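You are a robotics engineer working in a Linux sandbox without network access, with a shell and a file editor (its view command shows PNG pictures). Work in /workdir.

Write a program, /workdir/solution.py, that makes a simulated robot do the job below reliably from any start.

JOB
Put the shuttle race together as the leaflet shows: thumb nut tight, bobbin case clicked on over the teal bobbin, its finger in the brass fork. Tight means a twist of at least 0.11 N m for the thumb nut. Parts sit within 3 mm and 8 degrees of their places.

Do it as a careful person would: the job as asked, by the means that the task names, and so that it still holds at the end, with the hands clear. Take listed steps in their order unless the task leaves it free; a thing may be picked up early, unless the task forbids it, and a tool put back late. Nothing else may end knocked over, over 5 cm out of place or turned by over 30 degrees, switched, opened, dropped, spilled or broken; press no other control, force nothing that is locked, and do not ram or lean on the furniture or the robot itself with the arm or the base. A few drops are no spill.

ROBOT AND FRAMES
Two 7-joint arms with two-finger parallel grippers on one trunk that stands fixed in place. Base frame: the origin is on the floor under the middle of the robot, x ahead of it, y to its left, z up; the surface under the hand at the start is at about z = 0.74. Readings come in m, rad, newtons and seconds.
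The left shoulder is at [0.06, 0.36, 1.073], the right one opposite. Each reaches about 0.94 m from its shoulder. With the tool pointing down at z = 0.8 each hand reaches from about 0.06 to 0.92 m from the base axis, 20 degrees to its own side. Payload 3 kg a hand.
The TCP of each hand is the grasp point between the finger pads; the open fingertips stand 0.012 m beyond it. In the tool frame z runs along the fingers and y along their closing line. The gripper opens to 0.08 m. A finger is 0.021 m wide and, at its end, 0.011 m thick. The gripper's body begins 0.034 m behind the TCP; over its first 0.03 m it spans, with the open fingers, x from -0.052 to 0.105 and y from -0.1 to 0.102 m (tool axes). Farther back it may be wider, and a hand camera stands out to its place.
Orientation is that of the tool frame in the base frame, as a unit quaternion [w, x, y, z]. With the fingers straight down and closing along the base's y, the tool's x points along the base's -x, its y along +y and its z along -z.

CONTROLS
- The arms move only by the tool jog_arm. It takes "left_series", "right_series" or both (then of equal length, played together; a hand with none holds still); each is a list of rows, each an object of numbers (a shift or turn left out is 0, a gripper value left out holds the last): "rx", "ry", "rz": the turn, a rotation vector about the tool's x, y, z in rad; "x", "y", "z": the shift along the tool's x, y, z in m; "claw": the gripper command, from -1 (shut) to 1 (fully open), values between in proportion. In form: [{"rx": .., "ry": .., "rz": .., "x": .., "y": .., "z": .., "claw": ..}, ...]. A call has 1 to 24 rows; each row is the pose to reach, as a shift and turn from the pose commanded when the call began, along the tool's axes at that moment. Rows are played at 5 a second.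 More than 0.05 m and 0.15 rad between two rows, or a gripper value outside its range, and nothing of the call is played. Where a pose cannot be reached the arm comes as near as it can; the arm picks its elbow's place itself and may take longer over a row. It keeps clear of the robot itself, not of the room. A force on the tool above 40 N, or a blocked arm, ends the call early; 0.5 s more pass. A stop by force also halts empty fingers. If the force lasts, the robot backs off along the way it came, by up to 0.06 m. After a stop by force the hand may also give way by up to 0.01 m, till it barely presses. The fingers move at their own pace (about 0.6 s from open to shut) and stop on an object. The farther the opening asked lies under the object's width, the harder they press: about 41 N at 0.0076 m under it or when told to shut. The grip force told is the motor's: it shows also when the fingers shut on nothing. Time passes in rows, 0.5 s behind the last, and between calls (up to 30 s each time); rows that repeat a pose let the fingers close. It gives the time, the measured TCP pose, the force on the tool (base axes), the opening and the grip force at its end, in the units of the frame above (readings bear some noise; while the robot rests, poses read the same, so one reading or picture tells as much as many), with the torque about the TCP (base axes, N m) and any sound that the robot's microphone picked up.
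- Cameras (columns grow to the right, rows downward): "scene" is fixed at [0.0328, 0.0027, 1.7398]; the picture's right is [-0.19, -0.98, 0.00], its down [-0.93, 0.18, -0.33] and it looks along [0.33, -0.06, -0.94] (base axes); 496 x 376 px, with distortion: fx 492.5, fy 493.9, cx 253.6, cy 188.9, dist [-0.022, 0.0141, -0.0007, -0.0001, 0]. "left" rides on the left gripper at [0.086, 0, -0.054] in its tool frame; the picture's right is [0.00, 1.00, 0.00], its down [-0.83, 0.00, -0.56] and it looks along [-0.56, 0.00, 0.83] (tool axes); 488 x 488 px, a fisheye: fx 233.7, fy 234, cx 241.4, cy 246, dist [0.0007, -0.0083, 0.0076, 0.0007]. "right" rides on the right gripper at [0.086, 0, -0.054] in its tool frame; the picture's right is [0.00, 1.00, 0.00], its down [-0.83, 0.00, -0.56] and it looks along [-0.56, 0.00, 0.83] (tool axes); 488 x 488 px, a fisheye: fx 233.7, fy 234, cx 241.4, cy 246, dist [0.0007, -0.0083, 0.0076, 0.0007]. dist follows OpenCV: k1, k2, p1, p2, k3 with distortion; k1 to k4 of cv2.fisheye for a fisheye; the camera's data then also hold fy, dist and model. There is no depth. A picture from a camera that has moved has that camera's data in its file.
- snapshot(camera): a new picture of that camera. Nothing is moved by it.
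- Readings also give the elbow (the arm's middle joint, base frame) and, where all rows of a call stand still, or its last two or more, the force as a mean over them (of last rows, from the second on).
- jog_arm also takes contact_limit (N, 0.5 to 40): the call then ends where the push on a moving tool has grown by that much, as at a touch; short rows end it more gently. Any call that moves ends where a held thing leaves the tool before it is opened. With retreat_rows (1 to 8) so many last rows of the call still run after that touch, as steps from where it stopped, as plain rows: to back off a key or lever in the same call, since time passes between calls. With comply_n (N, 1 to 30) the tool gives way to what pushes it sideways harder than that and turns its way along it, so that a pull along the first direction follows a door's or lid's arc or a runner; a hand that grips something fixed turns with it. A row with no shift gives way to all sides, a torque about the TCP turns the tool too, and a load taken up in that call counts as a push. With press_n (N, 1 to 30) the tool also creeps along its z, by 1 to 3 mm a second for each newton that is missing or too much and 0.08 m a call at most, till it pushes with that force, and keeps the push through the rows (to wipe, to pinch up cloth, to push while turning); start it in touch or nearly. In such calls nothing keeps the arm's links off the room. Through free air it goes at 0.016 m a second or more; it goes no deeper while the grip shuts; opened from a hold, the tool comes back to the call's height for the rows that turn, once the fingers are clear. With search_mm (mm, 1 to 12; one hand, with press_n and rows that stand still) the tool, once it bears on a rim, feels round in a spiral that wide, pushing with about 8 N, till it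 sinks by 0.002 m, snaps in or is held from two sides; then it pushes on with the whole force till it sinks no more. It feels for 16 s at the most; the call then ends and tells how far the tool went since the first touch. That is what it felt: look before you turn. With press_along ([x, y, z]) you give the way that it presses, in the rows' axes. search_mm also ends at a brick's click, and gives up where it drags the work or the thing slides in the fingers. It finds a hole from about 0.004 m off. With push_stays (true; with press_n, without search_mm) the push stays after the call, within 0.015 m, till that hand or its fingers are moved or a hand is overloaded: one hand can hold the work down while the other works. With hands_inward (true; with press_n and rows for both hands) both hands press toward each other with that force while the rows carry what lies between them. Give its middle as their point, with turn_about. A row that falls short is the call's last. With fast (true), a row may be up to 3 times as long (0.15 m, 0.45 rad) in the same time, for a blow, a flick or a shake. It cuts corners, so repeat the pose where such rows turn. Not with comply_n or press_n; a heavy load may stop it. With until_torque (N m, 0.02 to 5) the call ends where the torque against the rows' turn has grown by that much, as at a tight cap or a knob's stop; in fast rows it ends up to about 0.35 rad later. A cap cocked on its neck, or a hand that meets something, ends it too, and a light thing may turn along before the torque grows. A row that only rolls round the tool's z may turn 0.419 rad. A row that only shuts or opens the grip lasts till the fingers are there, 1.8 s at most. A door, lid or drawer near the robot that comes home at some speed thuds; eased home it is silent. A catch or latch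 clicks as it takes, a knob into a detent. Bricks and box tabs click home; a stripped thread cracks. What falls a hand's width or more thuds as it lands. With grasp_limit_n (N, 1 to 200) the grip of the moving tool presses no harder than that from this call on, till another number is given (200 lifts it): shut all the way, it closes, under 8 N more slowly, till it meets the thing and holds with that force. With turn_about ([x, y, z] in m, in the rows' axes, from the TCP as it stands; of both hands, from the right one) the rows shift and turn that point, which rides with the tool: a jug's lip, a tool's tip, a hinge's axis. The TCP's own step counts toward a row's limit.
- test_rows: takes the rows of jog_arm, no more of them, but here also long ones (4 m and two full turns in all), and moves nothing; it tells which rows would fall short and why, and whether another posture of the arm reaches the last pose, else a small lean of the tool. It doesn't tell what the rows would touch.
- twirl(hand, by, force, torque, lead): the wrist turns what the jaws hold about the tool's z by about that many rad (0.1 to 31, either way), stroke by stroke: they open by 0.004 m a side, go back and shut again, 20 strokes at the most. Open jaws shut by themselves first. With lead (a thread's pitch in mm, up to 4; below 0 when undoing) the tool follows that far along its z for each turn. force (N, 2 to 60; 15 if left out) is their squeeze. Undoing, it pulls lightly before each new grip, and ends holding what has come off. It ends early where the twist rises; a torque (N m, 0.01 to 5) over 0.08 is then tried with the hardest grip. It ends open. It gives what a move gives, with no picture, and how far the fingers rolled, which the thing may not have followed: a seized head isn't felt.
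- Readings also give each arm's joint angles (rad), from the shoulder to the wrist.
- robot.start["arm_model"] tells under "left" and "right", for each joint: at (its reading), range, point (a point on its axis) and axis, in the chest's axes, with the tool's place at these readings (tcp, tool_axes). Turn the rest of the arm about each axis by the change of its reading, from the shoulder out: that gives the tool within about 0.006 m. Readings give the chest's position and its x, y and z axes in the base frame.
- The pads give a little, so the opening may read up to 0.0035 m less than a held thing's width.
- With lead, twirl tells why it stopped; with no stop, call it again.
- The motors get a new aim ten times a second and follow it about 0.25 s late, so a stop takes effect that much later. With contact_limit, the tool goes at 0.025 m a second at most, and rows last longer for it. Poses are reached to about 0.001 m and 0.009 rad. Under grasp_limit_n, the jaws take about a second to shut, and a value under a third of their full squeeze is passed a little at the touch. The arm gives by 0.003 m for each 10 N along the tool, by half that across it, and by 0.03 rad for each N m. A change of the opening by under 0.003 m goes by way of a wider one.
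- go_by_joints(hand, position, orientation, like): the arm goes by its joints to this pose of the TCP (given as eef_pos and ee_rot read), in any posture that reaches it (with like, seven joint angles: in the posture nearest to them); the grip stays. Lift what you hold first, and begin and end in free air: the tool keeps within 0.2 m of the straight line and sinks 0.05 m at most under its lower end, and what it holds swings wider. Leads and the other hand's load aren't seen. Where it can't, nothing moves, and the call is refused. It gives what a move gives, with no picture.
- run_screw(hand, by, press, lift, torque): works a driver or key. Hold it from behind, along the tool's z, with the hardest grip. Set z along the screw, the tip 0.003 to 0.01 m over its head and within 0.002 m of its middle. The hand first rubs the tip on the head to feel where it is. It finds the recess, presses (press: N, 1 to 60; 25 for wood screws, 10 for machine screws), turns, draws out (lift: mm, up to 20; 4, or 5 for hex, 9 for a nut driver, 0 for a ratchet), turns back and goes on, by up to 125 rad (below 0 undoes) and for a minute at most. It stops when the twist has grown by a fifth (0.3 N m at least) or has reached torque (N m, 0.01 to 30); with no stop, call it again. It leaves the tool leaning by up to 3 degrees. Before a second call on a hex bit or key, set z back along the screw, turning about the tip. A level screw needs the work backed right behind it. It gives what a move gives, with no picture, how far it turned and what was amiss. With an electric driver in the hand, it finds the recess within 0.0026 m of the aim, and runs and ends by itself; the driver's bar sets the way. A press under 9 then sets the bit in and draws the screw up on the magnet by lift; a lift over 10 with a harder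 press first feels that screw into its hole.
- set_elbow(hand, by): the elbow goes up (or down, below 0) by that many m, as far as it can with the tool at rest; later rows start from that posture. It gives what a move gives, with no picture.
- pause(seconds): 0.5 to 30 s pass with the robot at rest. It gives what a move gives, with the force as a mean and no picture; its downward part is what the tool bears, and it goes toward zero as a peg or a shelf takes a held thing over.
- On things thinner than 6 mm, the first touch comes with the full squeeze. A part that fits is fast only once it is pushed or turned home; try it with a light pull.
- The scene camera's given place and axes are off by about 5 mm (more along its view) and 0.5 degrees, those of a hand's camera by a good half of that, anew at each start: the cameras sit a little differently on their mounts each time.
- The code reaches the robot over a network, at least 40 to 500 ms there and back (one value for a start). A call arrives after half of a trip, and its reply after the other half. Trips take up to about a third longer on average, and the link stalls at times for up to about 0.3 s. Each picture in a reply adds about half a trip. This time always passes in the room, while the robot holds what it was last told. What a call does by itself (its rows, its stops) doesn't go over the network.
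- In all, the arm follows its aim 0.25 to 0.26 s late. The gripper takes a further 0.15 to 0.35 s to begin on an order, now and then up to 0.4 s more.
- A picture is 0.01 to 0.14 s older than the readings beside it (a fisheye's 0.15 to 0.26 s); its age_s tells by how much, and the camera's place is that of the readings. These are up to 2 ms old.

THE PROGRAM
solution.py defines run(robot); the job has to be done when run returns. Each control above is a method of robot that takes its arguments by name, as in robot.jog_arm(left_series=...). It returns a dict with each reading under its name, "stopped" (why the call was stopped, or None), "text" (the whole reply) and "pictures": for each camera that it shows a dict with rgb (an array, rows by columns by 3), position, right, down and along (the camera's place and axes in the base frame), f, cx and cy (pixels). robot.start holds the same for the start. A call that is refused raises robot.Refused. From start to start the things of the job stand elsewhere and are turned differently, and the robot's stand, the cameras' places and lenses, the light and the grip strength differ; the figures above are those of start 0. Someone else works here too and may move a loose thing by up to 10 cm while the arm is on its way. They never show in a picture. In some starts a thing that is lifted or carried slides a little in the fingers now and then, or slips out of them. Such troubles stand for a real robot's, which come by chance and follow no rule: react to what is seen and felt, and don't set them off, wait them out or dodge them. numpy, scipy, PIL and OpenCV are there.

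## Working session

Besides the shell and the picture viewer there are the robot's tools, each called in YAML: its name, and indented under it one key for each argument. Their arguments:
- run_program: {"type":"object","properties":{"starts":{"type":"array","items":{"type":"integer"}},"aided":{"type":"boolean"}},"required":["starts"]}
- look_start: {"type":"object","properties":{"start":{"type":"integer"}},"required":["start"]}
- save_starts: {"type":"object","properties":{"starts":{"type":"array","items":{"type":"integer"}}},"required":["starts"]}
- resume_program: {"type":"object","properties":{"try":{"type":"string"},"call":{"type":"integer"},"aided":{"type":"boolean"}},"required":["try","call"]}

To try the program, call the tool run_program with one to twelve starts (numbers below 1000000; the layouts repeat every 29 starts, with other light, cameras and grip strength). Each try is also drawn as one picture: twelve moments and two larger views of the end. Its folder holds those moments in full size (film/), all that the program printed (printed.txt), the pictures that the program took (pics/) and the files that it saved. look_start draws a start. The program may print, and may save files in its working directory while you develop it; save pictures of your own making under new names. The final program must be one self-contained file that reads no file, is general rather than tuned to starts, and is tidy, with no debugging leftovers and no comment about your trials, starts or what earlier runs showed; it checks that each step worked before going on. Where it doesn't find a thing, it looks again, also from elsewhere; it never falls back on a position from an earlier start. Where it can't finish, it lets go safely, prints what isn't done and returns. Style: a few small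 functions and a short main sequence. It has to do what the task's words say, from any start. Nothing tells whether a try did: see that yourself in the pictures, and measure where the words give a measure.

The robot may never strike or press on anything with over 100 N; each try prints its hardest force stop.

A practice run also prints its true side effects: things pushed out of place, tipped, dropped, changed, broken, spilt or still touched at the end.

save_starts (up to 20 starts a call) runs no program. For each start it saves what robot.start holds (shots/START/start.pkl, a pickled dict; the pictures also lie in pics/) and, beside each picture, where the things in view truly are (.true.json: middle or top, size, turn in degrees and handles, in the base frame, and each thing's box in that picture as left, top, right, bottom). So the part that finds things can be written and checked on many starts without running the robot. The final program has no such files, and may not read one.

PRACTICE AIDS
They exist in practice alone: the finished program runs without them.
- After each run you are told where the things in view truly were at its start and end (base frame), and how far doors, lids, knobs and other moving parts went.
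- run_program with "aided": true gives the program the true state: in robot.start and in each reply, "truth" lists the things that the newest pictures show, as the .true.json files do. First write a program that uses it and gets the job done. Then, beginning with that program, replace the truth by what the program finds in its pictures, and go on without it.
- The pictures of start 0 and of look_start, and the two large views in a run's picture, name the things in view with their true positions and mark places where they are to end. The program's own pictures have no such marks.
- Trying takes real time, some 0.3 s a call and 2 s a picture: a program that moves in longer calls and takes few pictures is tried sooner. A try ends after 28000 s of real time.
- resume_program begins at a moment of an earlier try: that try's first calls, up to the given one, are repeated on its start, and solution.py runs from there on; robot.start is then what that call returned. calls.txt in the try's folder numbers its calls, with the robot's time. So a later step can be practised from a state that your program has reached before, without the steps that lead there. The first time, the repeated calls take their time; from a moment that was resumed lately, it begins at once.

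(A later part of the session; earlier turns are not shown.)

```bash
cd /workdir && for s in 1 8 12 16 17 18 19 20; do echo "== $s"; grep "stroke" runs/051_start$s/log.txt | tail -4 | sed 's/.*stroke/stroke/; s/\[[^]]*\] \[[^]]*\] (.true., array(//' | cut -c1-100; grep "last turn\| end " runs/051_start$s/log.txt | sed 's/array//g; s/  */ /g' | cut -c1-260; done
```

```text
== 1
stroke 2160.08 0 18.5 21.3 [ 36.3,   0.7,  33. , -14. ]), 0) [-0.4  1.1  0.   0.5  0.   0. ]
stroke 2180.08 1 18.7 20.6 [ 36.3,   0.7,  33. , -23. ]), 0) [-0.4  1.1  0.   0.5  0.   0. ]
stroke 2200.08 2 18.8 20.7 [ 36.5,  -0.3,  33. , -27. ]), 0) [-0.4  0.1  0.   0.5  0.   0. ]
stroke 2220.08 3 18.8 21.2 [ 36.5,  -0.3,  33. , -28. ]), 0) [-0.4  0.1  0.   0.5  0.   0. ]
[45 c262 517s] last turn 18.8 [0.0, -0.02, 0.07] ('true', ([ 36.5, -0.3, 33. , -29. ]), 0) [-0.4 0.1 0. 0.5 0. 0. ]
[82 c453 838s] end ('hook', ([ 1.6, -0.5, 22. , 1. ]), 0) ('bobbin', ([ 1. , 0.2, 24. , -63. ]), 0) ('ring', ([ 0., -0., 28., -0.]), 0) ('nut', ([ 37.5, -0.1, 33. , -29. ]), 0) ('case', ([ 1.2, 0.4, 24. , 2. ]), 0)
== 8
stroke 2161.16 0 18.7 19.4 [37.1,  0. , 33. , 17. ]), 0) [-0.3 -0.  -0.  -0.3  0.   0. ]
stroke 2181.16 1 18.8 19.9 [37.1,  0. , 33. ,  4. ]), 0) [-0.3 -0.  -0.  -0.3  0.   0. ]
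stroke 2201.16 2 18.6 18.7 [37.1,  0. , 33. ,  1. ]), 0) [-0.3 -0.  -0.  -0.3  0.   0. ]
stroke 2221.16 3 18.7 18.9 [37.1,  0. , 33. ,  1. ]), 0) [-0.3 -0.  -0.  -0.3  0.   0. ]
[161 c738 1482s] last turn 18.8 [0.0, 0.03, 0.09] ('true', ([37.1, 0. , 33. , 0. ]), 0) [-0.3 -0. -0. -0.3 0. 0. ]
[178 c823 1650s] end ('hook', ([ 0.7, -0.8, 22. , 0. ]), 0) ('bobbin', ([ -0., -0., 24., 107.]), 0) ('ring', ([-0., -0., 28., 0.]), 0) ('nut', ([37.1, 0. , 33. , -1. ]), 0) ('case', ([ 0.2, -0.7, 24. , 0. ]), 0)
== 12
stroke 2161.43 0 18.4 23.0 [  36.8,    0. ,   33. , -169. ]), 0) [-0.5  0.  -0.   0.4  0.   0. ]
stroke 2181.43 1 18.8 23.8 [ 38.2,   0. ,  33. , 171. ]), 0) [ 0.5  0.  -0.   0.4  0.   0. ]
stroke 2201.43 2 18.6 23.0 [  38.2,    0. ,   33. , -179. ]), 0) [ 0.5  0.  -0.   0.4  0.   0. ]
stroke 2221.43 3 18.7 22.7 [ 37.5,   0.7,  33. , 173. ]), 0) [-0.5  0.  -0.   0.4  0.   0. ]
[56 c329 663s] last turn 18.9 [0.03, 0.01, -0.01] ('true', ([ 37.5, 0.7, 33. , 164. ]), 0) [-0.5 0. -0. 0.4 0. 0. ]
[72 c407 821s] end ('hook', ([ 0. , -0.9, 22. , 0. ]), 0) ('bobbin', ([ 0., 0., 24., 69.]), 0) ('ring', ([-0.7, 0.7, 28. , 0. ]), 0) ('nut', ([ 37.5, 0.7, 33. , 164. ]), 0) ('case', ([ 0. , -0.1, 24. , 0. ]), 0)
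== 16
stroke 2160.3 0 18.5 18.7 [37.7, -0.2, 33. , -8. ]), 0) [-0.1  0.5 -0.  -0.1  0.   0. ]
stroke 2180.3 1 18.8 18.9 [ 37.7,  -0.2,  33. , -23. ]), 0) [-0.1  0.5 -0.  -0.1  0.   0. ]
stroke 2200.3 2 19.1 17.5 [ 37.7,  -0.2,  33. , -24. ]), 0) [-0.1  0.5 -0.  -0.1  0.   0. ]
stroke 2220.3 3 18.8 17.8 [ 37.7,  -0.2,  33. , -24. ]), 0) [-0.1  0.5 -0.  -0.1  0.   0. ]
[48 c277 534s] last turn 18.8 [0.0, -0.03, 0.1] ('true', ([ 37.7, -0.2, 33. , -25. ]), 0) [-0.1 0.5 -0. -0.1 0. 0. ]
[61 c339 640s] end ('hook', ([ 1. , 0.2, 22. , 4. ]), 0) ('bobbin', ([ 1.2, 0.8, 24. , 136. ]), 0) ('ring', ([ 0., -0., 28., 0.]), 0) ('nut', ([ 37.7, -0.2, 33. , -25. ]), 0) ('case', ([ 1. , 0.1, 24. , -1. ]), 0)
== 17
stroke 2161.86 0 19.1 20.7 [ 37.4,   0.3,  33. , -90. ]), 0) [ 0.1  0.1 -0.   0.3  0.   0. ]
stroke 2188.1 1 18.8 20.0 [  37.4,    0.3,   33. , -106. ]), 0) [ 0.1  0.1 -0.   0.3  0.   0. ]
stroke 2208.1 2 18.7 21.0 [  37.4,    0.3,   33. , -115. ]), 0) [ 0.1  0.1 -0.   0.3  0.   0. ]
stroke 2228.1 3 18.8 20.1 [  37.4,    0.3,   33. , -116. ]), 0) [ 0.1  0.1 -0.   0.3  0.   0. ]
[63 c344 638s] last turn 18.8 [-0.03, 0.0, 0.09] ('true', ([ 37.4, 0.3, 33. , -117. ]), 0) [ 0.1 0.1 -0. 0.3 0. 0. ]
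[79 c422 773s] end ('hook', ([-0.6, -1.6, 22. , -2. ]), 0) ('bobbin', ([-0.3, -1. , 24. , 42. ]), 0) ('ring', ([-0.3, -1. , 28. , -0. ]), 0) ('nut', ([ 37.1, -0.6, 33. , -117. ]), 0) ('case', ([-0.6, -0.5, 24. , -0. ]), 0)
== 18
stroke 2162.39 0 18.8 19.8 [ 37.2,  -0.8,  33. , -27. ]), 0) [-0.1  0.3  0.  -0.5  0.   0. ]
stroke 2185.83 1 18.8 20.4 [ 36.1,   0.1,  33. , -52. ]), 0) [ 0.9  0.3  0.  -0.5  0.   0. ]
stroke 2248.82 2 18.7 20.1 [ 36.1,   0.1,  33. , -56. ]), 0) [ 0.9  0.3  0.  -0.5  0.   0. ]
stroke 2268.82 3 19.0 20.2 [ 37.1,   0.2,  33. , -56. ]), 0) [ 0.9  0.3  0.  -0.5  0.   0. ]
[53 c298 522s] last turn 18.7 [0.09, -0.02, 0.14] ('true', ([ 37.1, 0.2, 33. , -57. ]), 0) [ 0.9 0.3 0. -0.5 0. 0. ]
[65 c357 607s] end ('hook', ([ 0.5, -0.7, 22. , -3. ]), 0) ('bobbin', ([ 1. , 0.1, 24. , 39. ]), 0) ('ring', ([-0.1, 1. , 28. , -1. ]), 0) ('nut', ([ 37.1, 0.2, 33. , -57. ]), 0) ('case', ([ 0.9, 0.3, 24. , 4. ]), 0)
== 19
stroke 2161.75 0 18.7 21.5 [37.1,  0.9, 33. , 37. ]), 0) [ 0.5 -0.2 -0.   1.6  0.   0. ]
stroke 2181.75 1 18.9 21.2 [36.2, -0.2, 33. , 16. ]), 0) [-0.5  0.8 -0.   1.6  0.   0. ]
stroke 2207.61 2 18.7 21.1 [36.2, -0.2, 33. , 13. ]), 0) [-0.5  0.8 -0.   1.6  0.   0. ]
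stroke 2227.61 3 18.9 21.1 [37.2, -0.1, 33. , 13. ]), 0) [ 0.5  0.8 -0.   1.6  0.   0. ]
[47 c280 572s] last turn 18.8 [0.03, 0.0, 0.15] ('true', ([36.2, -0.2, 33. , 11. ]), 0) [ 0.5 0.8 -0. 1.6 0. 0. ]
[59 c336 679s] end ('hook', ([-1.4, 0.1, 22. , -0. ]), 0) ('bobbin', ([ -1. , -0.1, 24. , -178. ]), 0) ('ring', ([-1. , -0.1, 28. , 1. ]), 0) ('nut', ([36.2, -0.2, 33. , 11. ]), 0) ('case', ([-0.4, 0.2, 24. , 2. ]), 0)
== 20
stroke 2163.22 0 18.4 20.2 [37.5, -0.5, 33. , 32. ]), 0) [ 0.3 -0.2 -0.  -0.5  0.   0. ]
stroke 2193.13 1 18.9 20.6 [37.7,  0.5, 33. ,  2. ]), 0) [ 0.3 -0.2 -0.  -0.5  0.   0. ]
stroke 2213.13 2 19.2 20.0 [37.5, -0.5, 33. , -2. ]), 0) [ 0.3 -0.2 -0.  -0.5  0.   0. ]
stroke 2233.13 3 18.5 20.0 [37.5, -0.5, 33. , -4. ]), 0) [ 0.3 -0.2 -0.  -0.5  0.   0. ]
[49 c284 512s] last turn 18.5 [0.01, -0.02, 0.1] ('true', ([37.5, -0.5, 33. , -4. ]), 0) [ 0.3 -0.2 -0. -0.5 0. 0. ]
[67 c377 648s] end ('hook', ([ 0.7, -0.8, 22. , 2. ]), 0) ('bobbin', ([ 1.2, 0.8, 24. , -53. ]), 0) ('ring', ([-0.2, -1. , 28. , 0. ]), 0) ('nut', ([37.5, -0.5, 33. , -4. ]), 0) ('case', ([ 1.1, 0.1, 24. , 1. ]), 0)
```

```bash
cd /workdir && grep -v "follow\|ALT\|stroke\|elbow\|row 1$\|in hand" runs/051_start8/log.txt | sed 's/array//g; s/  */ /g' | cut -c1-190 | sed -n 10,150p
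```

```text
[16 c62 125s] tray 0.63 [-1. 0.4 -0. 0. 0. 0. ]
[16 c62 125s] stock ('hook', ([-0.5, -2.1])) ('bobbin', ([ 0.5, -0.9])) ('ring', ([-1. , 0.8])) ('nut', ([-1. , 0.1])) ('case', ([-0.8, -0.1]))
[18 c68 147s] inspect left hook [(0.46, 0), (0.46, 0), (0.45, 2), (0.45, 2), (0.44, 2)] [-0.2 -0.7 -0. 1.5 0. 0. ]
[18 c68 147s] located hook [-0.2 -0.7 0. 1.4 0. 0. ]
[18 c68 147s] sits hook [-119.06 -36.23 -22. 82.63 0. ] ('true', ([-118.5, -36.1, 0. , 81. ]), 0)
[18 c68 147s] grip left hook [ 0. 6.1 18.5 180. ] 17.4 cost 0.45 0.01 roll 90.54 lean 0.0
[19 c72 153s] hover hook 0.47 [-0.22 0.3 0.25 -0.12 0.26 -0.55]
[20 c78 164s] gripped hook short -0.2 width 16.9 17.4 13.5
[20 c80 170s] jog stopped in row 5 (left hand): the held thing left the tool; the commanded pose is now the measured one [-87.54 28.71 7.3 -0.22 -0.23 -57.83] {'contact_limit': 8} at [522. 0
[20 c80 170s] PRINT Looking again: stopped in row 5 (left hand): the held thing left the tool; the commanded pose is now the measured one.
[22 c89 183s] inspect left hook [(0.18, 0), (0.16, 0), (0.15, 22), (0.13, 26), (0.12, 5)] [ 4.9 -4.5 -0. 156.5 0. 40. ]
[22 c89 183s] inspect left hook [(0.25, 157), (0.22, 165), (0.18, 0), (0.16, 0), (0.15, 22)] [ -0.1 2.1 16.9 179.4 157.5 40. ]
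[25 c99 199s] inspect left hook [(0.15, 0), (0.13, 12), (0.13, 12), (0.1, 0), (0.09, 30)] [-50.6 55.6 21.8 83.7 0. 40. ]
[25 c99 199s] inspect left hook [(0.15, 0), (0.13, 12), (0.13, 12), (0.12, 159), (0.1, 0)] [-50.6 55.6 21.8 83.7 0. 40. ]
[27 c105 208s] inspect left hook [(0.1, 0), (0.1, 0), (0.1, 5), (0.09, 13), (0.09, 11)] [-165. 99.9 0. 147. 0. 40. ]
[27 c105 208s] inspect left hook [(0.1, 167), (0.1, 0), (0.1, 0), (0.1, 5), (0.09, 13)] [-160.4 109. 15. -42.5 167. 40. ]
[29 c111 218s] inspect left hook [(0.02, 0), (-0.01, 3), (-0.01, 1), (-0.03, 177), (-0.04, 171)] [ 11.7 -52.9 -0. -6.2 0. 40. ]
[29 c111 218s] inspect left hook [(0.06, 121), (0.04, 110), (0.02, 0), (-0.01, 3), (-0.01, 1)] [ -1.3 -16.8 18. -15.7 121.3 40. ]
[31 c118 230s] inspect left hook [(0.17, 1), (0.16, 169), (0.15, 0), (0.14, 11), (0.14, 0)] [-234.1 -303.8 -2.7 126.6 0.9 40. ]
[31 c118 230s] inspect left hook [(0.19, 174), (0.17, 1), (0.16, 172), (0.16, 169), (0.15, 0)] [-235.5 -298.5 17.2 -48.3 173.6 40. ]
[33 c127 254s] inspect right hook [(0.16, 19), (0.14, 0), (0.13, 0), (0.12, 17), (0.12, 14)] [ 109.1 -210.2 -4. -132.4 19.2 40. ]
[33 c127 254s] inspect right hook [(0.17, 164), (0.16, 106), (0.16, 19), (0.15, 162), (0.14, 154)] [ 103.1 -174.9 19. 89.1 163.9 40. ]
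[35 c136 278s] inspect left hook [(0.11, 0), (0.1, 0), (0.09, 158), (0.08, 9), (0.08, 14)] [116.4 90.3 0. -48.5 0. 40. ]
[35 c136 278s] inspect left hook [(0.11, 0), (0.11, 172), (0.1, 0), (0.09, 164), (0.09, 158)] [116.4 90.3 0. -48.5 0. 40. ]
[37 c143 290s] inspect left hook [(0.17, 0), (0.14, 9), (0.13, 6), (0.13, 165), (0.08, 2)] [-50.7 55.7 21.8 82.8 0. 40. ]
[37 c143 290s] inspect left hook [(0.19, 159), (0.17, 0), (0.14, 9), (0.13, 6), (0.13, 165)] [-53.5 57.3 34.3 71.4 159.1 40. ]
[45 c171 339s] tray 0.63 [-1.1 0.3 -0. -0. 0. 0. ]
[47 c178 361s] inspect right hook [(0.23, 165), (0.15, 3), (0.14, 0), (0.13, 8), (0.12, 1)] [-53.3 54.5 35.9 80.4 164.7 40. ]
[47 c178 361s] inspect right hook [(0.34, 165), (0.23, 165), (0.15, 3), (0.14, 0), (0.13, 8)] [-52.9 53.6 34.1 76.8 164.7 40. ]
[47 c178 361s] located hook [-52.9 53.6 34.1 76.8 164.7 40. ]
[47 c178 361s] sits hook [ -0.86 1.86 12.13 -17.02 164.68] ('true', ([-66.3, -36.8, 0. , 96. ]), 40)
[47 c178 361s] turn up hook 60.72 [ 1.02 6.04 -7.25 4.92 -12.03 44.27] 35.37 115.32 tilts 28.0 52.0
[48 c182 371s] hover hook 0.08 [-0.68 0.43 0. 0.03 0.01 0.22]
[48 c182 371s] PRINT Looking again: the hook is no longer there.
[50 c189 381s] inspect right hook [(0.28, 163), (0.26, 159), (0.23, 167), (0.18, 0), (0.13, 12)] [-52.7 53. 34. 79. 162.5 40. ]
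[50 c189 381s] inspect right hook [(0.3, 162), (0.28, 163), (0.26, 159), (0.23, 167), (0.18, 0)] [-52.8 52.9 33.9 78. 161.6 40. ]
[50 c189 381s] located hook [-52.8 52.9 33.9 78. 161.6 40. ]
[50 c189 381s] sits hook [ -1.47 1.64 11.89 -16.29 161.61] ('true', ([-66.3, -36.8, 0. , 96. ]), 40)
[50 c189 381s] turn up hook 70.55 [ -1.48 3.36 -5.96 -16.14 52.73 31.4 ] 35.09 97.61 tilts 36.0 28.0
[51 c192 389s] hover hook 0.49 [ 0.07 0.14 -0.02 -0. 0.02 -0.28]
[51 c194 395s] PRINT Looking again: a finger met something beside the hook.
[53 c201 404s] inspect right hook [(0.21, 159), (0.17, 163), (0.17, 158), (0.15, 0), (0.14, 10)] [-52.4 52.6 35.1 80.6 159.5 40. ]
[53 c201 404s] inspect right hook [(0.3, 163), (0.21, 159), (0.17, 163), (0.17, 158), (0.15, 0)] [-52.2 52.9 34.2 96.9 163. 40. ]
[53 c201 404s] located hook [-52.2 52.9 34.2 96.9 163. 40. ]
[53 c201 404s] sits hook [ -1.56 1.32 12.16 -16.38 163.05] ('true', ([-66.3, -36.8, 0. , 96. ]), 40)
[53 c201 404s] turn up hook 67.01 [ 7.3 5.02 -6.98 -8.44 -0.56 18.18] 35.07 128.3 tilts 14.0 52.0
[54 c206 415s] hover hook 0.1 [ 2.56 -0.54 0.05 0.04 -0.02 2.23]
[54 c206 415s] PRINT Looking again: the hook is no longer there.
[56 c214 427s] inspect right hook [(0.21, 0), (0.2, 3), (0.18, 163), (0.18, 4), (0.14, 153)] [-50.9 55.3 21.8 83.4 0. 40. ]
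[56 c214 427s] inspect right hook [(0.21, 0), (0.2, 3), (0.18, 163), (0.18, 4), (0.14, 153)] [-50.9 55.3 21.8 83.4 0. 40. ]
[59 c224 443s] inspect right hook [(0.26, 169), (0.25, 0), (0.24, 2), (0.21, 170), (0.2, 29)] [ 0.4 7.3 16.1 172.6 169. 40. ]
[59 c224 443s] inspect right hook [(0.3, 175), (0.26, 169), (0.25, 0), (0.24, 2), (0.21, 137)] [ -0.8 5. 17.6 172.3 175.3 40. ]
[61 c231 458s] inspect right hook [(0.19, 0), (0.18, 0), (0.18, 9), (0.18, 12), (0.18, 169)] [ 101.4 -7.6 0. -131.5 0. 40. ]
[61 c231 458s] inspect right hook [(0.23, 170), (0.21, 165), (0.2, 107), (0.2, 107), (0.19, 0)] [105.3 -44.1 16.2 89.9 169.7 40. ]
[63 c239 470s] inspect right hook [(0.03, 0), (-0.0, 3), (-0.0, 2), (-0.02, 177), (-0.02, 170)] [ 12.1 -52.8 0. -6.1 0. 40. ]
[63 c239 470s] inspect right hook [(0.11, 111), (0.07, 121), (0.03, 0), (-0.0, 3), (-0.0, 2)] [ -3.8 -19.7 26.4 -3.4 110.5 40. ]
[65 c247 490s] inspect left hook [(0.15, 9), (0.15, 5), (0.14, 0), (0.13, 173), (0.12, 9)] [-235.4 -301.7 6.6 127.9 8.8 40. ]
[65 c247 490s] inspect left hook [(0.19, 170), (0.17, 170), (0.15, 9), (0.15, 177), (0.15, 5)] [-235.2 -298.5 17.1 -47.9 169.6 40. ]
[67 c257 517s] inspect right hook [(0.15, 171), (0.15, 22), (0.14, 0), (0.14, 21), (0.13, 0)] [ 101.9 -178.9 17.7 124.2 171. 40. ]
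[67 c257 517s] inspect right hook [(0.17, 166), (0.15, 121), (0.15, 171), (0.15, 107), (0.15, 158)] [ 103. -174.6 18.1 91.3 166.5 40. ]
[69 c267 541s] inspect left hook [(0.11, 0), (0.1, 0), (0.1, 8), (0.09, 2), (0.08, 11)] [115.9 90.1 -0. -50.4 0. 40. ]
[69 c267 541s] inspect left hook [(0.11, 0), (0.1, 0), (0.1, 8), (0.09, 2), (0.08, 11)] [115.9 90.1 -0. -50.4 0. 40. ]
[71 c274 552s] inspect left hook [(0.14, 7), (0.14, 5), (0.11, 163), (0.1, 6), (0.09, 28)] [-52.7 56.2 25.7 76. 6.8 40. ]
[71 c274 552s] inspect left hook [(0.14, 7), (0.14, 5), (0.11, 163), (0.1, 6), (0.09, 28)] [-52.7 56.2 25.7 76. 6.8 40. ]
[79 c306 607s] tray 0.63 [-1.1 0.3 -0. 0. 0. 0. ]
[81 c313 628s] inspect right hook [(0.24, 165), (0.17, 0), (0.16, 3), (0.13, 9), (0.12, 0)] [-53.4 54.3 35.7 79.3 165.2 40. ]
[81 c313 628s] inspect right hook [(0.37, 162), (0.24, 165), (0.17, 0), (0.16, 3), (0.13, 9)] [-53.4 53.4 34.3 90.9 162. 40. ]
[81 c313 628s] located hook [-53.4 53.4 34.3 90.9 162. 40. ]
[81 c313 628s] sits hook [ -1.25 2.14 12.27 -24.36 161.99] ('true', ([-66.3, -36.8, 0. , 96. ]), 40)
[81 c313 628s] turn up hook 61.47 [ -1.3 8.57 -1.08 -50.83 57.55 88.52] 42.22 84.35 tilts 52.0 28.0
[82 c316 639s] hover hook 0.38 [-0.44 -1.32 -0.03 -0.05 -0.02 -1.09]
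[82 c317 641s] PRINT Looking again: a finger met something beside the hook.
[84 c325 652s] inspect right hook [(0.16, 154), (0.15, 10), (0.15, 153), (0.14, 7), (0.14, 0)] [-54.7 54.2 36.4 90.6 154.1 40. ]
[84 c325 652s] inspect right hook [(0.27, 159), (0.16, 154), (0.15, 10), (0.15, 153), (0.14, 7)] [-54.3 54.1 35.3 89.5 158.5 40. ]
[87 c336 670s] inspect right hook [(0.24, 0), (0.22, 0), (0.22, 168), (0.21, 22), (0.21, 143)] [ 1.4 -2.5 0. 94.9 0. 40. ]
[87 c336 670s] inspect right hook [(0.31, 160), (0.28, 159), (0.24, 0), (0.22, 0), (0.22, 168)] [ 0.5 2.2 16.8 -177.6 159.5 40. ]
[89 c343 688s] inspect right hook [(0.2, 0), (0.19, 0), (0.17, 15), (0.17, 0), (0.17, 14)] [112.3 -79. 0. -77.6 0. 40. ]
[89 c343 688s] inspect right hook [(0.2, 0), (0.19, 0), (0.18, 122), (0.17, 15), (0.17, 0)] [112.3 -79. 0. -77.6 0. 40. ]
[91 c351 701s] inspect right hook [(0.02, 0), (-0.0, 1), (-0.01, 3), (-0.02, 177), (-0.03, 172)] [ 11.6 -53.1 -0. -7.2 0. 40. ]
[91 c351 701s] inspect right hook [(0.11, 107), (0.11, 110), (0.1, 120), (0.08, 120), (0.02, 0)] [ 3.5 -16.4 24.6 2.1 107.3 40. ]
[93 c361 724s] inspect left hook [(0.16, 3), (0.16, 4), (0.16, 0), (0.14, 8), (0.13, 0)] [-235.6 -301.4 6.8 -171.8 2.6 40. ]
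[93 c361 724s] inspect left hook [(0.19, 172), (0.17, 174), (0.16, 3), (0.16, 4), (0.16, 0)] [-235.1 -298.9 16.4 -58.9 172.5 40. ]
[95 c372 751s] inspect right hook [(0.16, 0), (0.15, 0), (0.14, 10), (0.14, 163), (0.14, 0)] [ 112. -171.5 -0. 32. 0. 40. ]
[95 c372 751s] inspect right hook [(0.16, 107), (0.16, 105), (0.16, 0), (0.15, 0), (0.14, 10)] [ 112. -191.4 21.6 -21.4 106.9 40. ]
[97 c381 775s] inspect left hook [(0.05, 0), (0.04, 12), (0.03, 9), (0.03, 164), (0.02, 175)] [ 137.9 115.8 0. -151.9 0. 40. ]
[97 c381 775s] inspect left hook [(0.14, 114), (0.12, 121), (0.09, 104), (0.09, 105), (0.08, 124)] [120.8 112.1 23.5 142.3 114.3 40. ]
[99 c388 786s] inspect left hook [(0.12, 6), (0.12, 164), (0.12, 2), (0.11, 164), (0.09, 3)] [-53. 55.9 26.2 75.9 6.4 40. ]
[99 c388 786s] inspect left hook [(0.16, 159), (0.12, 6), (0.12, 164), (0.12, 2), (0.11, 164)] [-53.9 57.2 34.7 73.4 158.6 40. ]
[107 c418 838s] tray 0.63 [-0.9 0.4 -0. 0. 0. 0. ]
[109 c425 861s] inspect right hook [(0.18, 0), (0.17, 159), (0.15, 11), (0.14, 10), (0.14, 12)] [-50.7 55.2 21.8 83.4 0. 40. ]
[109 c425 861s] inspect right hook [(0.33, 163), (0.18, 0), (0.17, 159), (0.15, 11), (0.14, 10)] [-53.2 53.6 34.5 78.1 163.1 40. ]
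[109 c425 861s] located hook [-53.2 53.6 34.5 78.1 163.1 40. ]
[109 c425 861s] sits hook [ -1.06 2.14 12.54 -21.63 163.1 ] ('true', ([-66.3, -36.8, 0. , 96. ]), 40)
[109 c425 861s] turn up hook 65.77 [ -3.13 1.85 -5.58 37.93 19.92 -119.93] 35.13 116.9 tilts 52.0 28.0
[110 c430 878s] hover hook 0.68 [-0.65 0.2 -0.08 -0.07 0.09 2.71]
[110 c431 882s] PRINT Looking again: a finger met something beside the hook.
[112 c440 895s] inspect right hook [(0.26, 5), (0.23, 3), (0.23, 0), (0.12, 171), (0.11, 177)] [-51.5 55.3 23.8 81.2 4.9 40. ]
[112 c440 895s] inspect right hook [(0.26, 5), (0.23, 3), (0.23, 0), (0.16, 179), (0.12, 166)] [-51.5 55.3 23.8 81.2 4.9 40. ]
[115 c449 910s] inspect right hook [(0.37, 37), (0.21, 174), (0.2, 12), (0.19, 9), (0.18, 22)] [-1.5 4.4 12.6 0.7 37.5 40. ]
[115 c449 910s] inspect right hook [(0.37, 37), (0.21, 174), (0.2, 12), (0.19, 9), (0.18, 22)] [-1.5 4.4 12.6 0.7 37.5 40. ]
[115 c449 910s] located hook [-1.5 4.4 12.6 0.7 37.5 40. ]
[115 c449 910s] sits hook [-61.87 -36.48 -9.35 92.7 37.48] ('true', ([-66.3, -36.8, 0. , 96. ]), 40)
[115 c449 910s] turn up hook 13.68 [ -0.16 3.9 12.45 -104.04 -107. -35.3 ] 42.06 1.48 tilts 0.0 36.0
[116 c453 920s] hover hook 0.55 [-0.47 -0.44 0.26 -0.67 0.2 0.32]
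[117 c459 930s] gripped hook short -0.75 width 40.9 42.06 13.1
[119 c472 963s] inspect right hook [(0.62, 0), (0.59, 1), (0.59, 1), (0.55, 1), (0.52, 1)] [ 0.4 -0.3 -0. 1. 0. 0. ]
[119 c472 963s] located hook [ 0.4 -0.3 -0. 0.9 0. 0. ]
[119 c472 963s] sits hook [147.92 -12.73 -21.99 124.83 0. ] ('true', ([147.9, -12.4, 0. , 124. ]), 0)
[119 c472 963s] grip right hook [-0. 6.1 18.5 0. ] 17.4 cost 0.64 0.05 roll 128.36 lean 0.0
[120 c476 972s] hover hook 0.41 [-0.01 -0.54 0.04 0.07 0.12 1.3 ]
[121 c482 982s] gripped hook short 0.3 width 16.4 17.4 13.3
[122 c490 1002s] insert right hook [0. 0.] above 0.02 base [ 0.12 0.54 22.02 -0.18] tips 31.61 ('true', ([-0.2, -0.6, 22. , 0. ]), 0)
[124 c500 1016s] inspect right hook [(0.64, 0), (0.59, 0), (0.48, 3), (0.37, 3), (0.37, 0)] [-0.3 0.4 -0. 1.4 0. 0. ]
[124 c500 1016s] located hook [-0.3 0.4 -0. 1.4 0. 0. ]
[124 c500 1016s] sits hook [0.59 0.04 0. 1.62 0.01] ('true', ([-0.2, -0.6, 22. , 0. ]), 0)
[124 c500 1016s] sits hook [0.59 0.04 0. 1.62 0.01] ('true', ([-0.2, -0.6, 22. , 0. ]), 0)
[126 c508 1029s] inspect right bobbin [(0.68, 0), (0.68, 0), (0.64, 1), (0.64, 1), (0.63, 1)] [ 0.1 -0.3 -0. 0. 0. 0. ]
[126 c508 1029s] located bobbin [ 0.1 -0.3 -0. 0. 0. 0. ]
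[126 c508 1029s] sits bobbin [ 75.49 95.31 -23.7 -103.78 0. ] ('true', ([ 76.1, 94.4, 0. , 114. ]), 0)
[126 c508 1029s] grip right bobbin [ 0. -0. 15. 100.] 20.2 cost 0.01 0.0 roll -2.82 lean 0.0
[127 c512 1035s] hover bobbin 0.03 [-1.2 -0.11 0. -0.01 -0.02 -0. ]
[127 c512 1035s] PRINT Looking again: the bobbin is no longer there.
[129 c519 1044s] inspect right bobbin [(0.02, 0), (-0.01, 2), (-0.01, 2)] [41. 73.2 -0. 0. 0. 0. ]
[129 c519 1044s] inspect right bobbin [(0.02, 0), (-0.01, 2), (-0.01, 2)] [41. 73.2 -0. 0. 0. 0. ]
[132 c529 1058s] inspect right bobbin [(0.72, 0), (0.72, 0), (0.71, 1), (0.7, 1), (0.67, 1)] [ 0. 0.1 -0. 0. 0. 0. ]
[132 c529 1058s] located bobbin [ 0. 0.1 -0. 0. 0. 0. ]
[132 c529 1058s] sits bobbin [ 14.41 152.16 -23.71 -103.86 0. ] ('true', ([ 14.2, 152.1, 0. , 113. ]), 0)
[132 c529 1058s] grip right bobbin [ 0. -0. 15. 100.] 20.2 cost 0.01 0.0 roll -2.33 lean 0.0
[133 c533 1065s] hover bobbin 0.68 [ 0.12 0.19 -0.19 -0.11 0.1 -0.01]
[134 c539 1076s] gripped bobbin short 0.0 width 19.6 20.2 13.0
[135 c546 1094s] insert right bobbin [0. 0.] above 0.11 base [ -0.18 0.01 34.11 -109.72] tips 37.11 ('true', ([ -0., -0., 34., 107.]), 0)
[137 c554 1106s] inspect right bobbin [(0.56, 0), (0.56, 0), (0.46, 5), (0.46, 7), (0.23, 36)] [ 0.1 0.5 -0.3 -0. 0. 0. ]
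[137 c554 1106s] located bobbin [ 0.1 0.5 -0.3 -0. 0. 0. ]
[137 c554 1106s] sits bobbin [ 0.68 0.08 -0. -0.09 0.01] ('true', ([ -0., -0., 24., 106.]), 0)
[137 c554 1106s] sits bobbin [ 0.68 0.08 -0. -0.09 0.01] ('true', ([ -0., -0., 24., 106.]), 0)
[139 c562 1118s] inspect right ring [(0.75, 0), (0.75, 0), (0.73, 1), (0.73, 1), (0.73, 1)] [ 0.1 0. -0. -0.7 0. 0. ]
[139 c562 1118s] located ring [ 0.1 0. -0. -0.7 0. 0. ]
[139 c562 1118s] sits ring [-71.82 193.81 -28.02 -4.39 0. ] ('true', ([-71.2, 194. , 0. , -4. ]), 0)
[139 c562 1118s] grip right ring [ 0. 24.8 17.2 -90. ] 13.8 cost 0.45 0.38 roll -90.71 lean 0.0
[140 c565 1129s] hover ring 0.81 [-0.4 -0.08 -0.22 0.24 -0.1 -0.12]
[141 c571 1139s] gripped ring short 0.8 width 13.6 13.8 14.6
```

```bash
cd /workdir; ls; ls dev; wc -l dev/c*.py; cat dev/build.py
```

```text
data
dev
dev_backup_050
pics
runs
shots
solution.py
start0
view
X.pkl
alt.py
build.py
c1_shapes.py
c2_vision.py
c3_search.py
c4_hand.py
c5_look.py
c6_steps.py
col.py
collect.py
dbg.py
ed.py
exp1.py
exp2.py
exp20.py
exp21.py
exp22.py
exp23.py
exp24.py
exp25.py
exp3.py
exp4.py
exp48.py
exp5.py
expT.py
fit0.py
g1.py
g2.py
g3.py
geo.py
h1.py
j.py
layouts.txt
leaf.py
lib0.py
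measure.py
mos.py
old
parts.py
parts2.py
refit.py
s1.py
s2.py
s3.py
sheet.py
t.py
t1.py
t10.py
t11.py
t12.py
t13.py
t14.py
t15.py
t16.py
t17.py
t18.py
t19.py
t2.py
t3.py
t4.py
t5.py
t6.py
t7.py
t8.py
t9.py
v1.py
v2.py
  191 dev/c1_shapes.py
  111 dev/c2_vision.py
  164 dev/c3_search.py
  167 dev/c4_hand.py
  198 dev/c5_look.py
  342 dev/c6_steps.py
    8 dev/col.py
   98 dev/collect.py
 1279 total
import sys,glob
parts=sorted(glob.glob('dev/c[0-9]_*.py')); mode=sys.argv[1]
if mode.startswith('exp'): parts=[p for p in parts if int(p[5]) in (1,2,4)]+['dev/dbg.py',f'dev/{mode}.py']
elif mode=='dev': parts+=['dev/dbg.py']+[f'dev/{m}.py' for m in sys.argv[2:]]
s=''.join(open(p).read() for p in parts)
if mode=='final': s=''.join(l for l in s.splitlines(True) if not l.rstrip().endswith('# DEV'))
compile(s,'solution.py','exec'); open('solution.py','w').write(s); print(len(s.splitlines()),'lines')
```

```bash
cd /workdir; cat dev/c1_shapes.py dev/c2_vision.py
```

```text
"""Puts the shuttle race together: hook, bobbin, ring, thumb nut, bobbin case.

Lengths are in mm and angles in degrees. A pose is a 4 x 4 matrix.
"""
from contextlib import suppress
from functools import lru_cache
from itertools import product

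import cv2
import numpy as np
from numpy.linalg import inv, norm
from scipy import ndimage
from scipy.optimize import linprog
from scipy.spatial.distance import cdist
from scipy.spatial.transform import Rotation

TABLE = 740.0


# ---------------------------------------------------------------- poses

def pose(x=0, y=0, z=0, rx=0, ry=0, rz=0):
    """The pose with this shift and rotation vector."""
    T = np.eye(4)
    T[:3, :3] = Rotation.from_rotvec([rx, ry, rz], degrees=True).as_matrix()
    T[:3, 3] = x, y, z
    return T


def numbers(T):
    """The shift and rotation vector of a pose."""
    return np.r_[T[:3, 3], Rotation.from_matrix(T[:3, :3]).as_rotvec(degrees=True)]


def apply(T, points):
    return points @ T[:3, :3].T + T[:3, 3]


def heading(T):
    return np.degrees(np.arctan2(T[1, 0], T[0, 0]))


def lean(T):
    return np.degrees(np.arccos(np.clip(T[2, 2], -1, 1)))


def apart(A, B):
    return norm((A - B)[:2, 3])


def wrap(angle):
    return (angle + 180) % 360 - 180


DOWN = pose(ry=180)


# ---------------------------------------------------------------- shapes

def box(x0, x1, y0, y1, z0, z1):
    return ('box', x0, x1, y0, y1, z0, z1)


def tube(outer, z0, z1, inner=0, arc=(0, 360), x=0, y=0):
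    return ('tube', x, y, inner, outer, *np.radians(arc), z0, z1)


# Each part stands on z = 0 and is turned as in the finished race: stud towards +x, fork towards +y.
SHAPES = {
    'race': (box(-57.9, 57.9, -35.9, 35.9, 3.1, 14.9), tube(27, 14.9, 22.2), tube(27, 22.2, 27.3, 21.5),
             tube(21.5, 22.2, 27.3, 14.7, (186, 354)), box(-43, -25, -6.6, 6.6, 14.9, 27.3),
             box(25, 43, -6.6, 6.6, 14.9, 27.3), tube(2.4, 27.3, 35, x=-37), tube(2.4, 27.3, 42, x=37)),
    'hook': (tube(13.8, 0, 1.7), tube(21, 0, 5.1, 13.05, (3, 177)), tube(14.85, 5.1, 14.7, 13.05, (18, 162)),
             tube(2.7, 1.7, 16.5)),
    'bobbin': (tube(10.25, 0, 0.6, 3), tube(9.6, 0.6, 10.8, 3), tube(10.25, 10.8, 11.4, 3)),
    'ring': (tube(26.9, 0, 4.5, 16.5), tube(6.85, 0, 4.5, 3, x=37), tube(6.85, 0, 4.5, 3, x=-37),
             box(24, 33, -4.8, 4.8, 0, 4.5), box(-33, -24, -4.8, 4.8, 0, 4.5),
             box(2.9, 6.9, 18.2, 23.9, 4.5, 12.4), box(-6.9, -2.9, 18.2, 23.9, 4.5, 12.4)),
    'nut': (tube(8.5, 0, 1.7, 2.75), tube(6.7, 1.7, 6, 2.75), tube(9.7, 6, 15.6, 2.75)),
    'case': (tube(12.3, 0, 14, 10.8), tube(12.3, 14, 16.7), box(-1.6, 1.6, 11, 23.9, 13.4, 16.4),
             box(-9.4, 9.4, -2.7, 2.7, 16.7, 18.5)),
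    'tray': (box(-95, 95, -115, 115, 0, 6), box(-95, -89, -115, 115, 6, 11), box(89, 95, -115, 115, 6, 11),
             box(-89, 89, -115, -109, 6, 11), box(-89, 89, 109, 115, 6, 11), tube(22, 6, 15, x=44, y=48)),
}
# Where each part sits in the race, in the leaflet's order.
SEATS = {'hook': pose(z=22), 'bobbin': pose(z=23.7), 'ring': pose(z=28), 'nut': pose(x=37, z=32.5),
         'case': pose(z=23.7)}
ROUND = ('bobbin', 'nut')


def seated(name):
    """A part's shape at its seat in the race."""
    x, _, z = SEATS[name][:3, 3]
    return tuple((kind, a + x, b + x * (kind == 'box'), *size, z0 + z, z1 + z)
                 for kind, a, b, *size, z0, z1 in SHAPES[name])


def inside(shape, points):
    x, y, z = np.moveaxis(points, -1, 0)
    hit = np.zeros(x.shape, bool)
    for kind, *size, z0, z1 in shape:
        if kind == 'box':
            here = (x > size[0]) & (x < size[1]) & (y > size[2]) & (y < size[3])
        else:
            cx, cy, inner, outer, a0, a1 = size
            r = np.hypot(x - cx, y - cy)
            here = (r >= inner) & (r < outer)
            if a1 - a0 < 6:
                here &= (np.arctan2(y - cy, x - cx) - a0) % (2 * np.pi) < a1 - a0
        hit |= here & (z >= z0) & (z < z1)
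    return hit


@lru_cache(None)
def lattice(shape, step=1.5):
    """Points that fill a shape."""
    low, high = creases(shape)[:, :3].min(0) + 0.2, creases(shape)[:, :3].max(0)
    points = np.mgrid[tuple(slice(a, b, step) for a, b in zip(low, high))].reshape(3, -1).T
    return points[inside(shape, points)]


def lying(name, tip, spin=0, centred=True):
    """The pose of a part that is turned about its axis, tipped over by so much, and rests on z = 0."""
    T = pose(rx=tip) @ pose(rz=spin)
    points = apply(T, creases(SHAPES[name])[:, :3])
    return pose(*-points.mean(0)[:2] * centred, -points[:, 2].min()) @ T


def dotted(lines):
    """Points about 1 mm apart on polylines, as rows of position and tangent."""
    rows = [np.zeros((0, 6))]
    for line in lines:
        for a, b in zip(np.array(line, float), np.array(line[1:], float)):
            n = max(1, round(norm(b - a)))
            along = (np.arange(n)[:, None] + 0.5) / n
            rows.append(np.c_[a + (b - a) * along, np.tile((b - a) / norm(b - a), (n, 1))])
    return np.vstack(rows)


def filled_around(shape, edge):
    """How many of twelve points round each edge point lie in the shape."""
    u = np.cross(edge[:, 3:], [0, 0, 1])
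    u[norm(u, axis=1) < 0.5] = 1, 0, 0
    v = np.cross(edge[:, 3:], u)
    return sum(inside(shape, edge[:, :3] + 0.25 * (np.cos(a) * u + np.sin(a) * v))
               for a in np.radians(np.arange(15, 360, 30)))


@lru_cache(None)
def creases(shape):
    lines = []
    for kind, *size, z0, z1 in shape:
        if kind == 'box':
            corners = [(size[i], size[j]) for i, j in ((0, 2), (1, 2), (1, 3), (0, 3))]
            outlines = [corners + corners[:1]]
        else:
            cx, cy, inner, outer, a0, a1 = size
            outlines = [[(cx + r * np.cos(a), cy + r * np.sin(a)) for a in np.linspace(a0, a1, int(r * (a1 - a0)) + 6)]
                        for r in (inner, outer) if r]
            corners = [arc[end] for end in (0, -1) for arc in outlines] if a1 - a0 < 6 else []
            outlines += [corners[:2], corners[2:]]
        lines += [[(*p, z) for p in outline] for outline in outlines for z in (z0, z1)]
        lines += [[(*p, z0), (*p, z1)] for p in corners]
    edge = dotted(lines)
    return edge[np.isin(filled_around(shape, edge), (2, 3, 4, 8, 9, 10))]


def contours(shape, eye):
    """The lines along which the round sides turn away from the eye."""
    lines = []
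    for _, cx, cy, _, outer, a0, a1, z0, z1 in (solid for solid in shape if solid[0] == 'tube'):
        far = np.hypot(eye[0] - cx, eye[1] - cy)
        for side in (-1, 1) if far > outer + 15 else ():
            a = np.arctan2(eye[1] - cy, eye[0] - cx) + side * np.arccos(outer / far)
            if (a - a0) % (2 * np.pi) < a1 - a0:
                lines.append([(cx + outer * np.cos(a), cy + outer * np.sin(a), z) for z in (z0, z1)])
    edge = dotted(lines)
    return edge[filled_around(shape, edge) < 8]


def visible_edges(shape, T, eye, others=()):
    """The edges of a shape at pose T that are hidden neither by itself nor by the other (shape, pose) pairs."""
    eye = apply(inv(T), eye)
    edge = np.vstack([creases(shape), contours(shape, eye)])
    sight = eye - edge[:, :3]
    sight /= norm(sight, axis=1)[:, None]
    rays = edge[:, None, :3] + sight[:, None] * np.r_[0.3:6:0.5, 6:45:1.2][:, None] + [0, 0, 0.01]
    hidden = inside(shape, rays).any(1)
    for other, where in others:
        hidden |= inside(other, apply(inv(where) @ T, rays[:, 1:])).any(1)
    return edge[~hidden]


# ---------------------------------------------------------------- pictures

FINGERS_ROW = 292    # the hand's own fingers fill its picture from this row on
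# How much greener and redder than the table each thing is, and the tolerance.
TINTS = {'table': (0, 0, 1), 'tray': (-0.5, 2.5, 2.1), 'nut': (6.6, 8.4, 4), 'ring': (-2.8, -3.7, 2),
         **dict.fromkeys(('race', 'hook', 'bobbin', 'case'), (-1.9, -0.15, 0.9))}


def sample(image, pixels):
    return cv2.remap(image, pixels.astype(np.float32), None, cv2.INTER_CUBIC)


class View:
    """A hand camera's picture. Its hand's mount corrects the camera's given place."""

    def __init__(self, picture, hand):
        self.picture, self.hand = picture, hand
        self.given = np.eye(4)
        self.given[:3] = np.c_[picture['right'], picture['down'], picture['along'], apply(hand.at, CAMERA)]
        bright, red, blue = cv2.split(cv2.cvtColor(picture['rgb'].astype(np.float32), cv2.COLOR_RGB2YCrCb))
        self.light = cv2.merge([cv2.GaussianBlur(channel, (0, 0), blur) * gain / np.median(bright)
                                for channel, blur, gain in ((bright, 0.5, 1), (red, 0.8, 4), (blue, 0.8, 4))])
        red, green, blue = cv2.split(np.log(cv2.GaussianBlur(picture['rgb'].astype(np.float32), (0, 0), 1) + 3))
        self.tint = cv2.merge([(green - (red + blue) / 2) / 0.05, (red - blue) / 0.16])
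        self.fresh = np.ones(bright.shape, np.float32)

    @property
    def eye(self):
        return (self.given @ self.hand.mount)[:3, 3]

    def pixels(self, points, change=np.eye(4)):
        x, y, z = np.moveaxis(apply(inv(self.given @ self.hand.mount @ change), points), -1, 0)
        r, lens = np.hypot(x, y) + 1e-9, self.picture
        angle = np.arctan2(r, z)
        scale = angle * np.polyval([*lens['dist'][3::-1], 1], angle ** 2) / r
        return np.stack([lens['f'] * x * scale + lens['cx'], lens['fy'] * y * scale + lens['cy']], -1)

    def shows(self, pixels, lowest=400):
        middle = (np.array(self.light.shape[1::-1]) - 1) / 2
        return (norm(pixels - middle, axis=-1) < middle.min() - 8) & (pixels[..., 1] < lowest)

    def sharpness(self, points):
        """How well the picture shows these points of a level surface."""
        sight = points - self.eye
        return 9e4 * (sight[..., 2] / (sight ** 2).sum(-1)) ** 2 * self.shows(self.pixels(points), FINGERS_ROW)

    def ignore(self, shape, T, others):
        """Leaves the edges of a known thing out of all later searches in this picture."""
        for pixel in self.pixels(apply(T, visible_edges(shape, T, self.eye, others)[:, :3])):
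            cv2.circle(self.fresh, np.round(pixel).astype(int).tolist(), 1, 0, -1)

    def coloured(self, name):
        """Where the picture has the colour of this thing."""
        *tint, tolerance = TINTS[name]
        return (norm(self.tint - self.hand.table_tint - tint, axis=-1) < tolerance).astype(np.float32)

    def nearest_edge(self, pixels, normals, reach):
        """How far along each normal the nearest edge of the picture lies, and how distinct it is (0 to 1)."""
        t = np.arange(-reach - 1, reach + 1.01, 0.25)
        line = pixels[:, None] + t[:, None] * normals[:, None]
        half = 0.5 * normals[:, None, ::-1] * [1, -1]
        profile = (sample(self.light, line + half) + sample(self.light, line - half)) / 2
        slope, t = norm(profile[:, 4:] - profile[:, :-4], axis=-1), t[3:-3]
        before, here, after = slope[:, :-2], slope[:, 1:-1], slope[:, 2:]
        peaks = (here > before) & (here >= after)
        best = np.arange(len(pixels)), (peaks * here / (here + 0.15) * np.exp(-(t / reach) ** 2)).argmax(1)
        between = (before - after)[best] / np.minimum((before - 2 * here + after)[best], -1e-6)
        return t[best[1]] + np.clip(between, -1, 1) / 8, peaks[best] / (1 + (0.05 / (here[best] + 1e-6)) ** 2)


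def edge_equations(view, edge, T, reach, with_mount):
    """Per edge point: its change with the six numbers of the pose (and the mount), its error and its weight."""
    points = apply(T, edge[:, :3])
    pixels = view.pixels(points)
    tangent = view.pixels(apply(T, edge[:, :3] + edge[:, 3:])) - pixels
    length = norm(tangent, axis=1) + 1e-9
    normals = tangent[:, ::-1] * [1, -1] / length[:, None]
    error, weight = view.nearest_edge(pixels, normals, reach)
    nudges = [pose(*nudge) for nudge in np.eye(6) * 0.01]
    moved = [view.pixels(apply(T @ nudge, edge[:, :3])) for nudge in nudges]
    moved += [view.pixels(points, nudge) if with_mount else pixels for nudge in nudges]
    share = view.shows(pixels) * sample(view.fresh, pixels[None])[0].clip(0, 1) * length / length.max()
    return ((np.array(moved) - pixels) * normals).sum(-1).T / 0.01, error, weight * share, share


def fit(views, shape, T, give, others=(), reaches=(7, 6, 5, 4, 3, 2, 1.5, 1.5), with_mount=False):
    """Draws a shape's edges onto those of the pictures, from pose T on, which may give by so much in each of its
    six numbers. Returns the pose and the share of the edges that the pictures bear out."""
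    stiffness = 1 / np.r_[give, 3, 3, 3, 0.5, 0.5, 0.5] ** 2
    first, hand = T, views[0].hand
    for step, reach in enumerate(reaches):
        if step % 4 == 0:
            edges = [visible_edges(shape, T, view.eye, others) for view in views]
        rows = [edge_equations(view, edge, T, reach, with_mount) for view, edge in zip(views, edges) if len(edge)]
        if not rows:
            return T, 0
        change, error, weight, share = (np.concatenate(column) for column in zip(*rows))
        support = (weight * np.exp(-(error / 0.7) ** 2)).sum() / max(share.sum(), 20)
        weight = weight / (1 + (error / (0.3 * reach)) ** 2)
        so_far = np.r_[numbers(inv(first) @ T), numbers(hand.mount) * with_mount]
        delta = np.linalg.solve(change.T @ (change * weight[:, None]) + np.diag(stiffness),
                                change.T @ (weight * error) - stiffness * so_far)
        T = T @ pose(*delta[:6])
        hand.mount = hand.mount @ pose(*delta[6:])
    return T, support


def best_fit(views, shape, starts, give, others=()):
    return max((fit(views, shape, T, give, others) for T in starts), key=lambda result: result[1])
```

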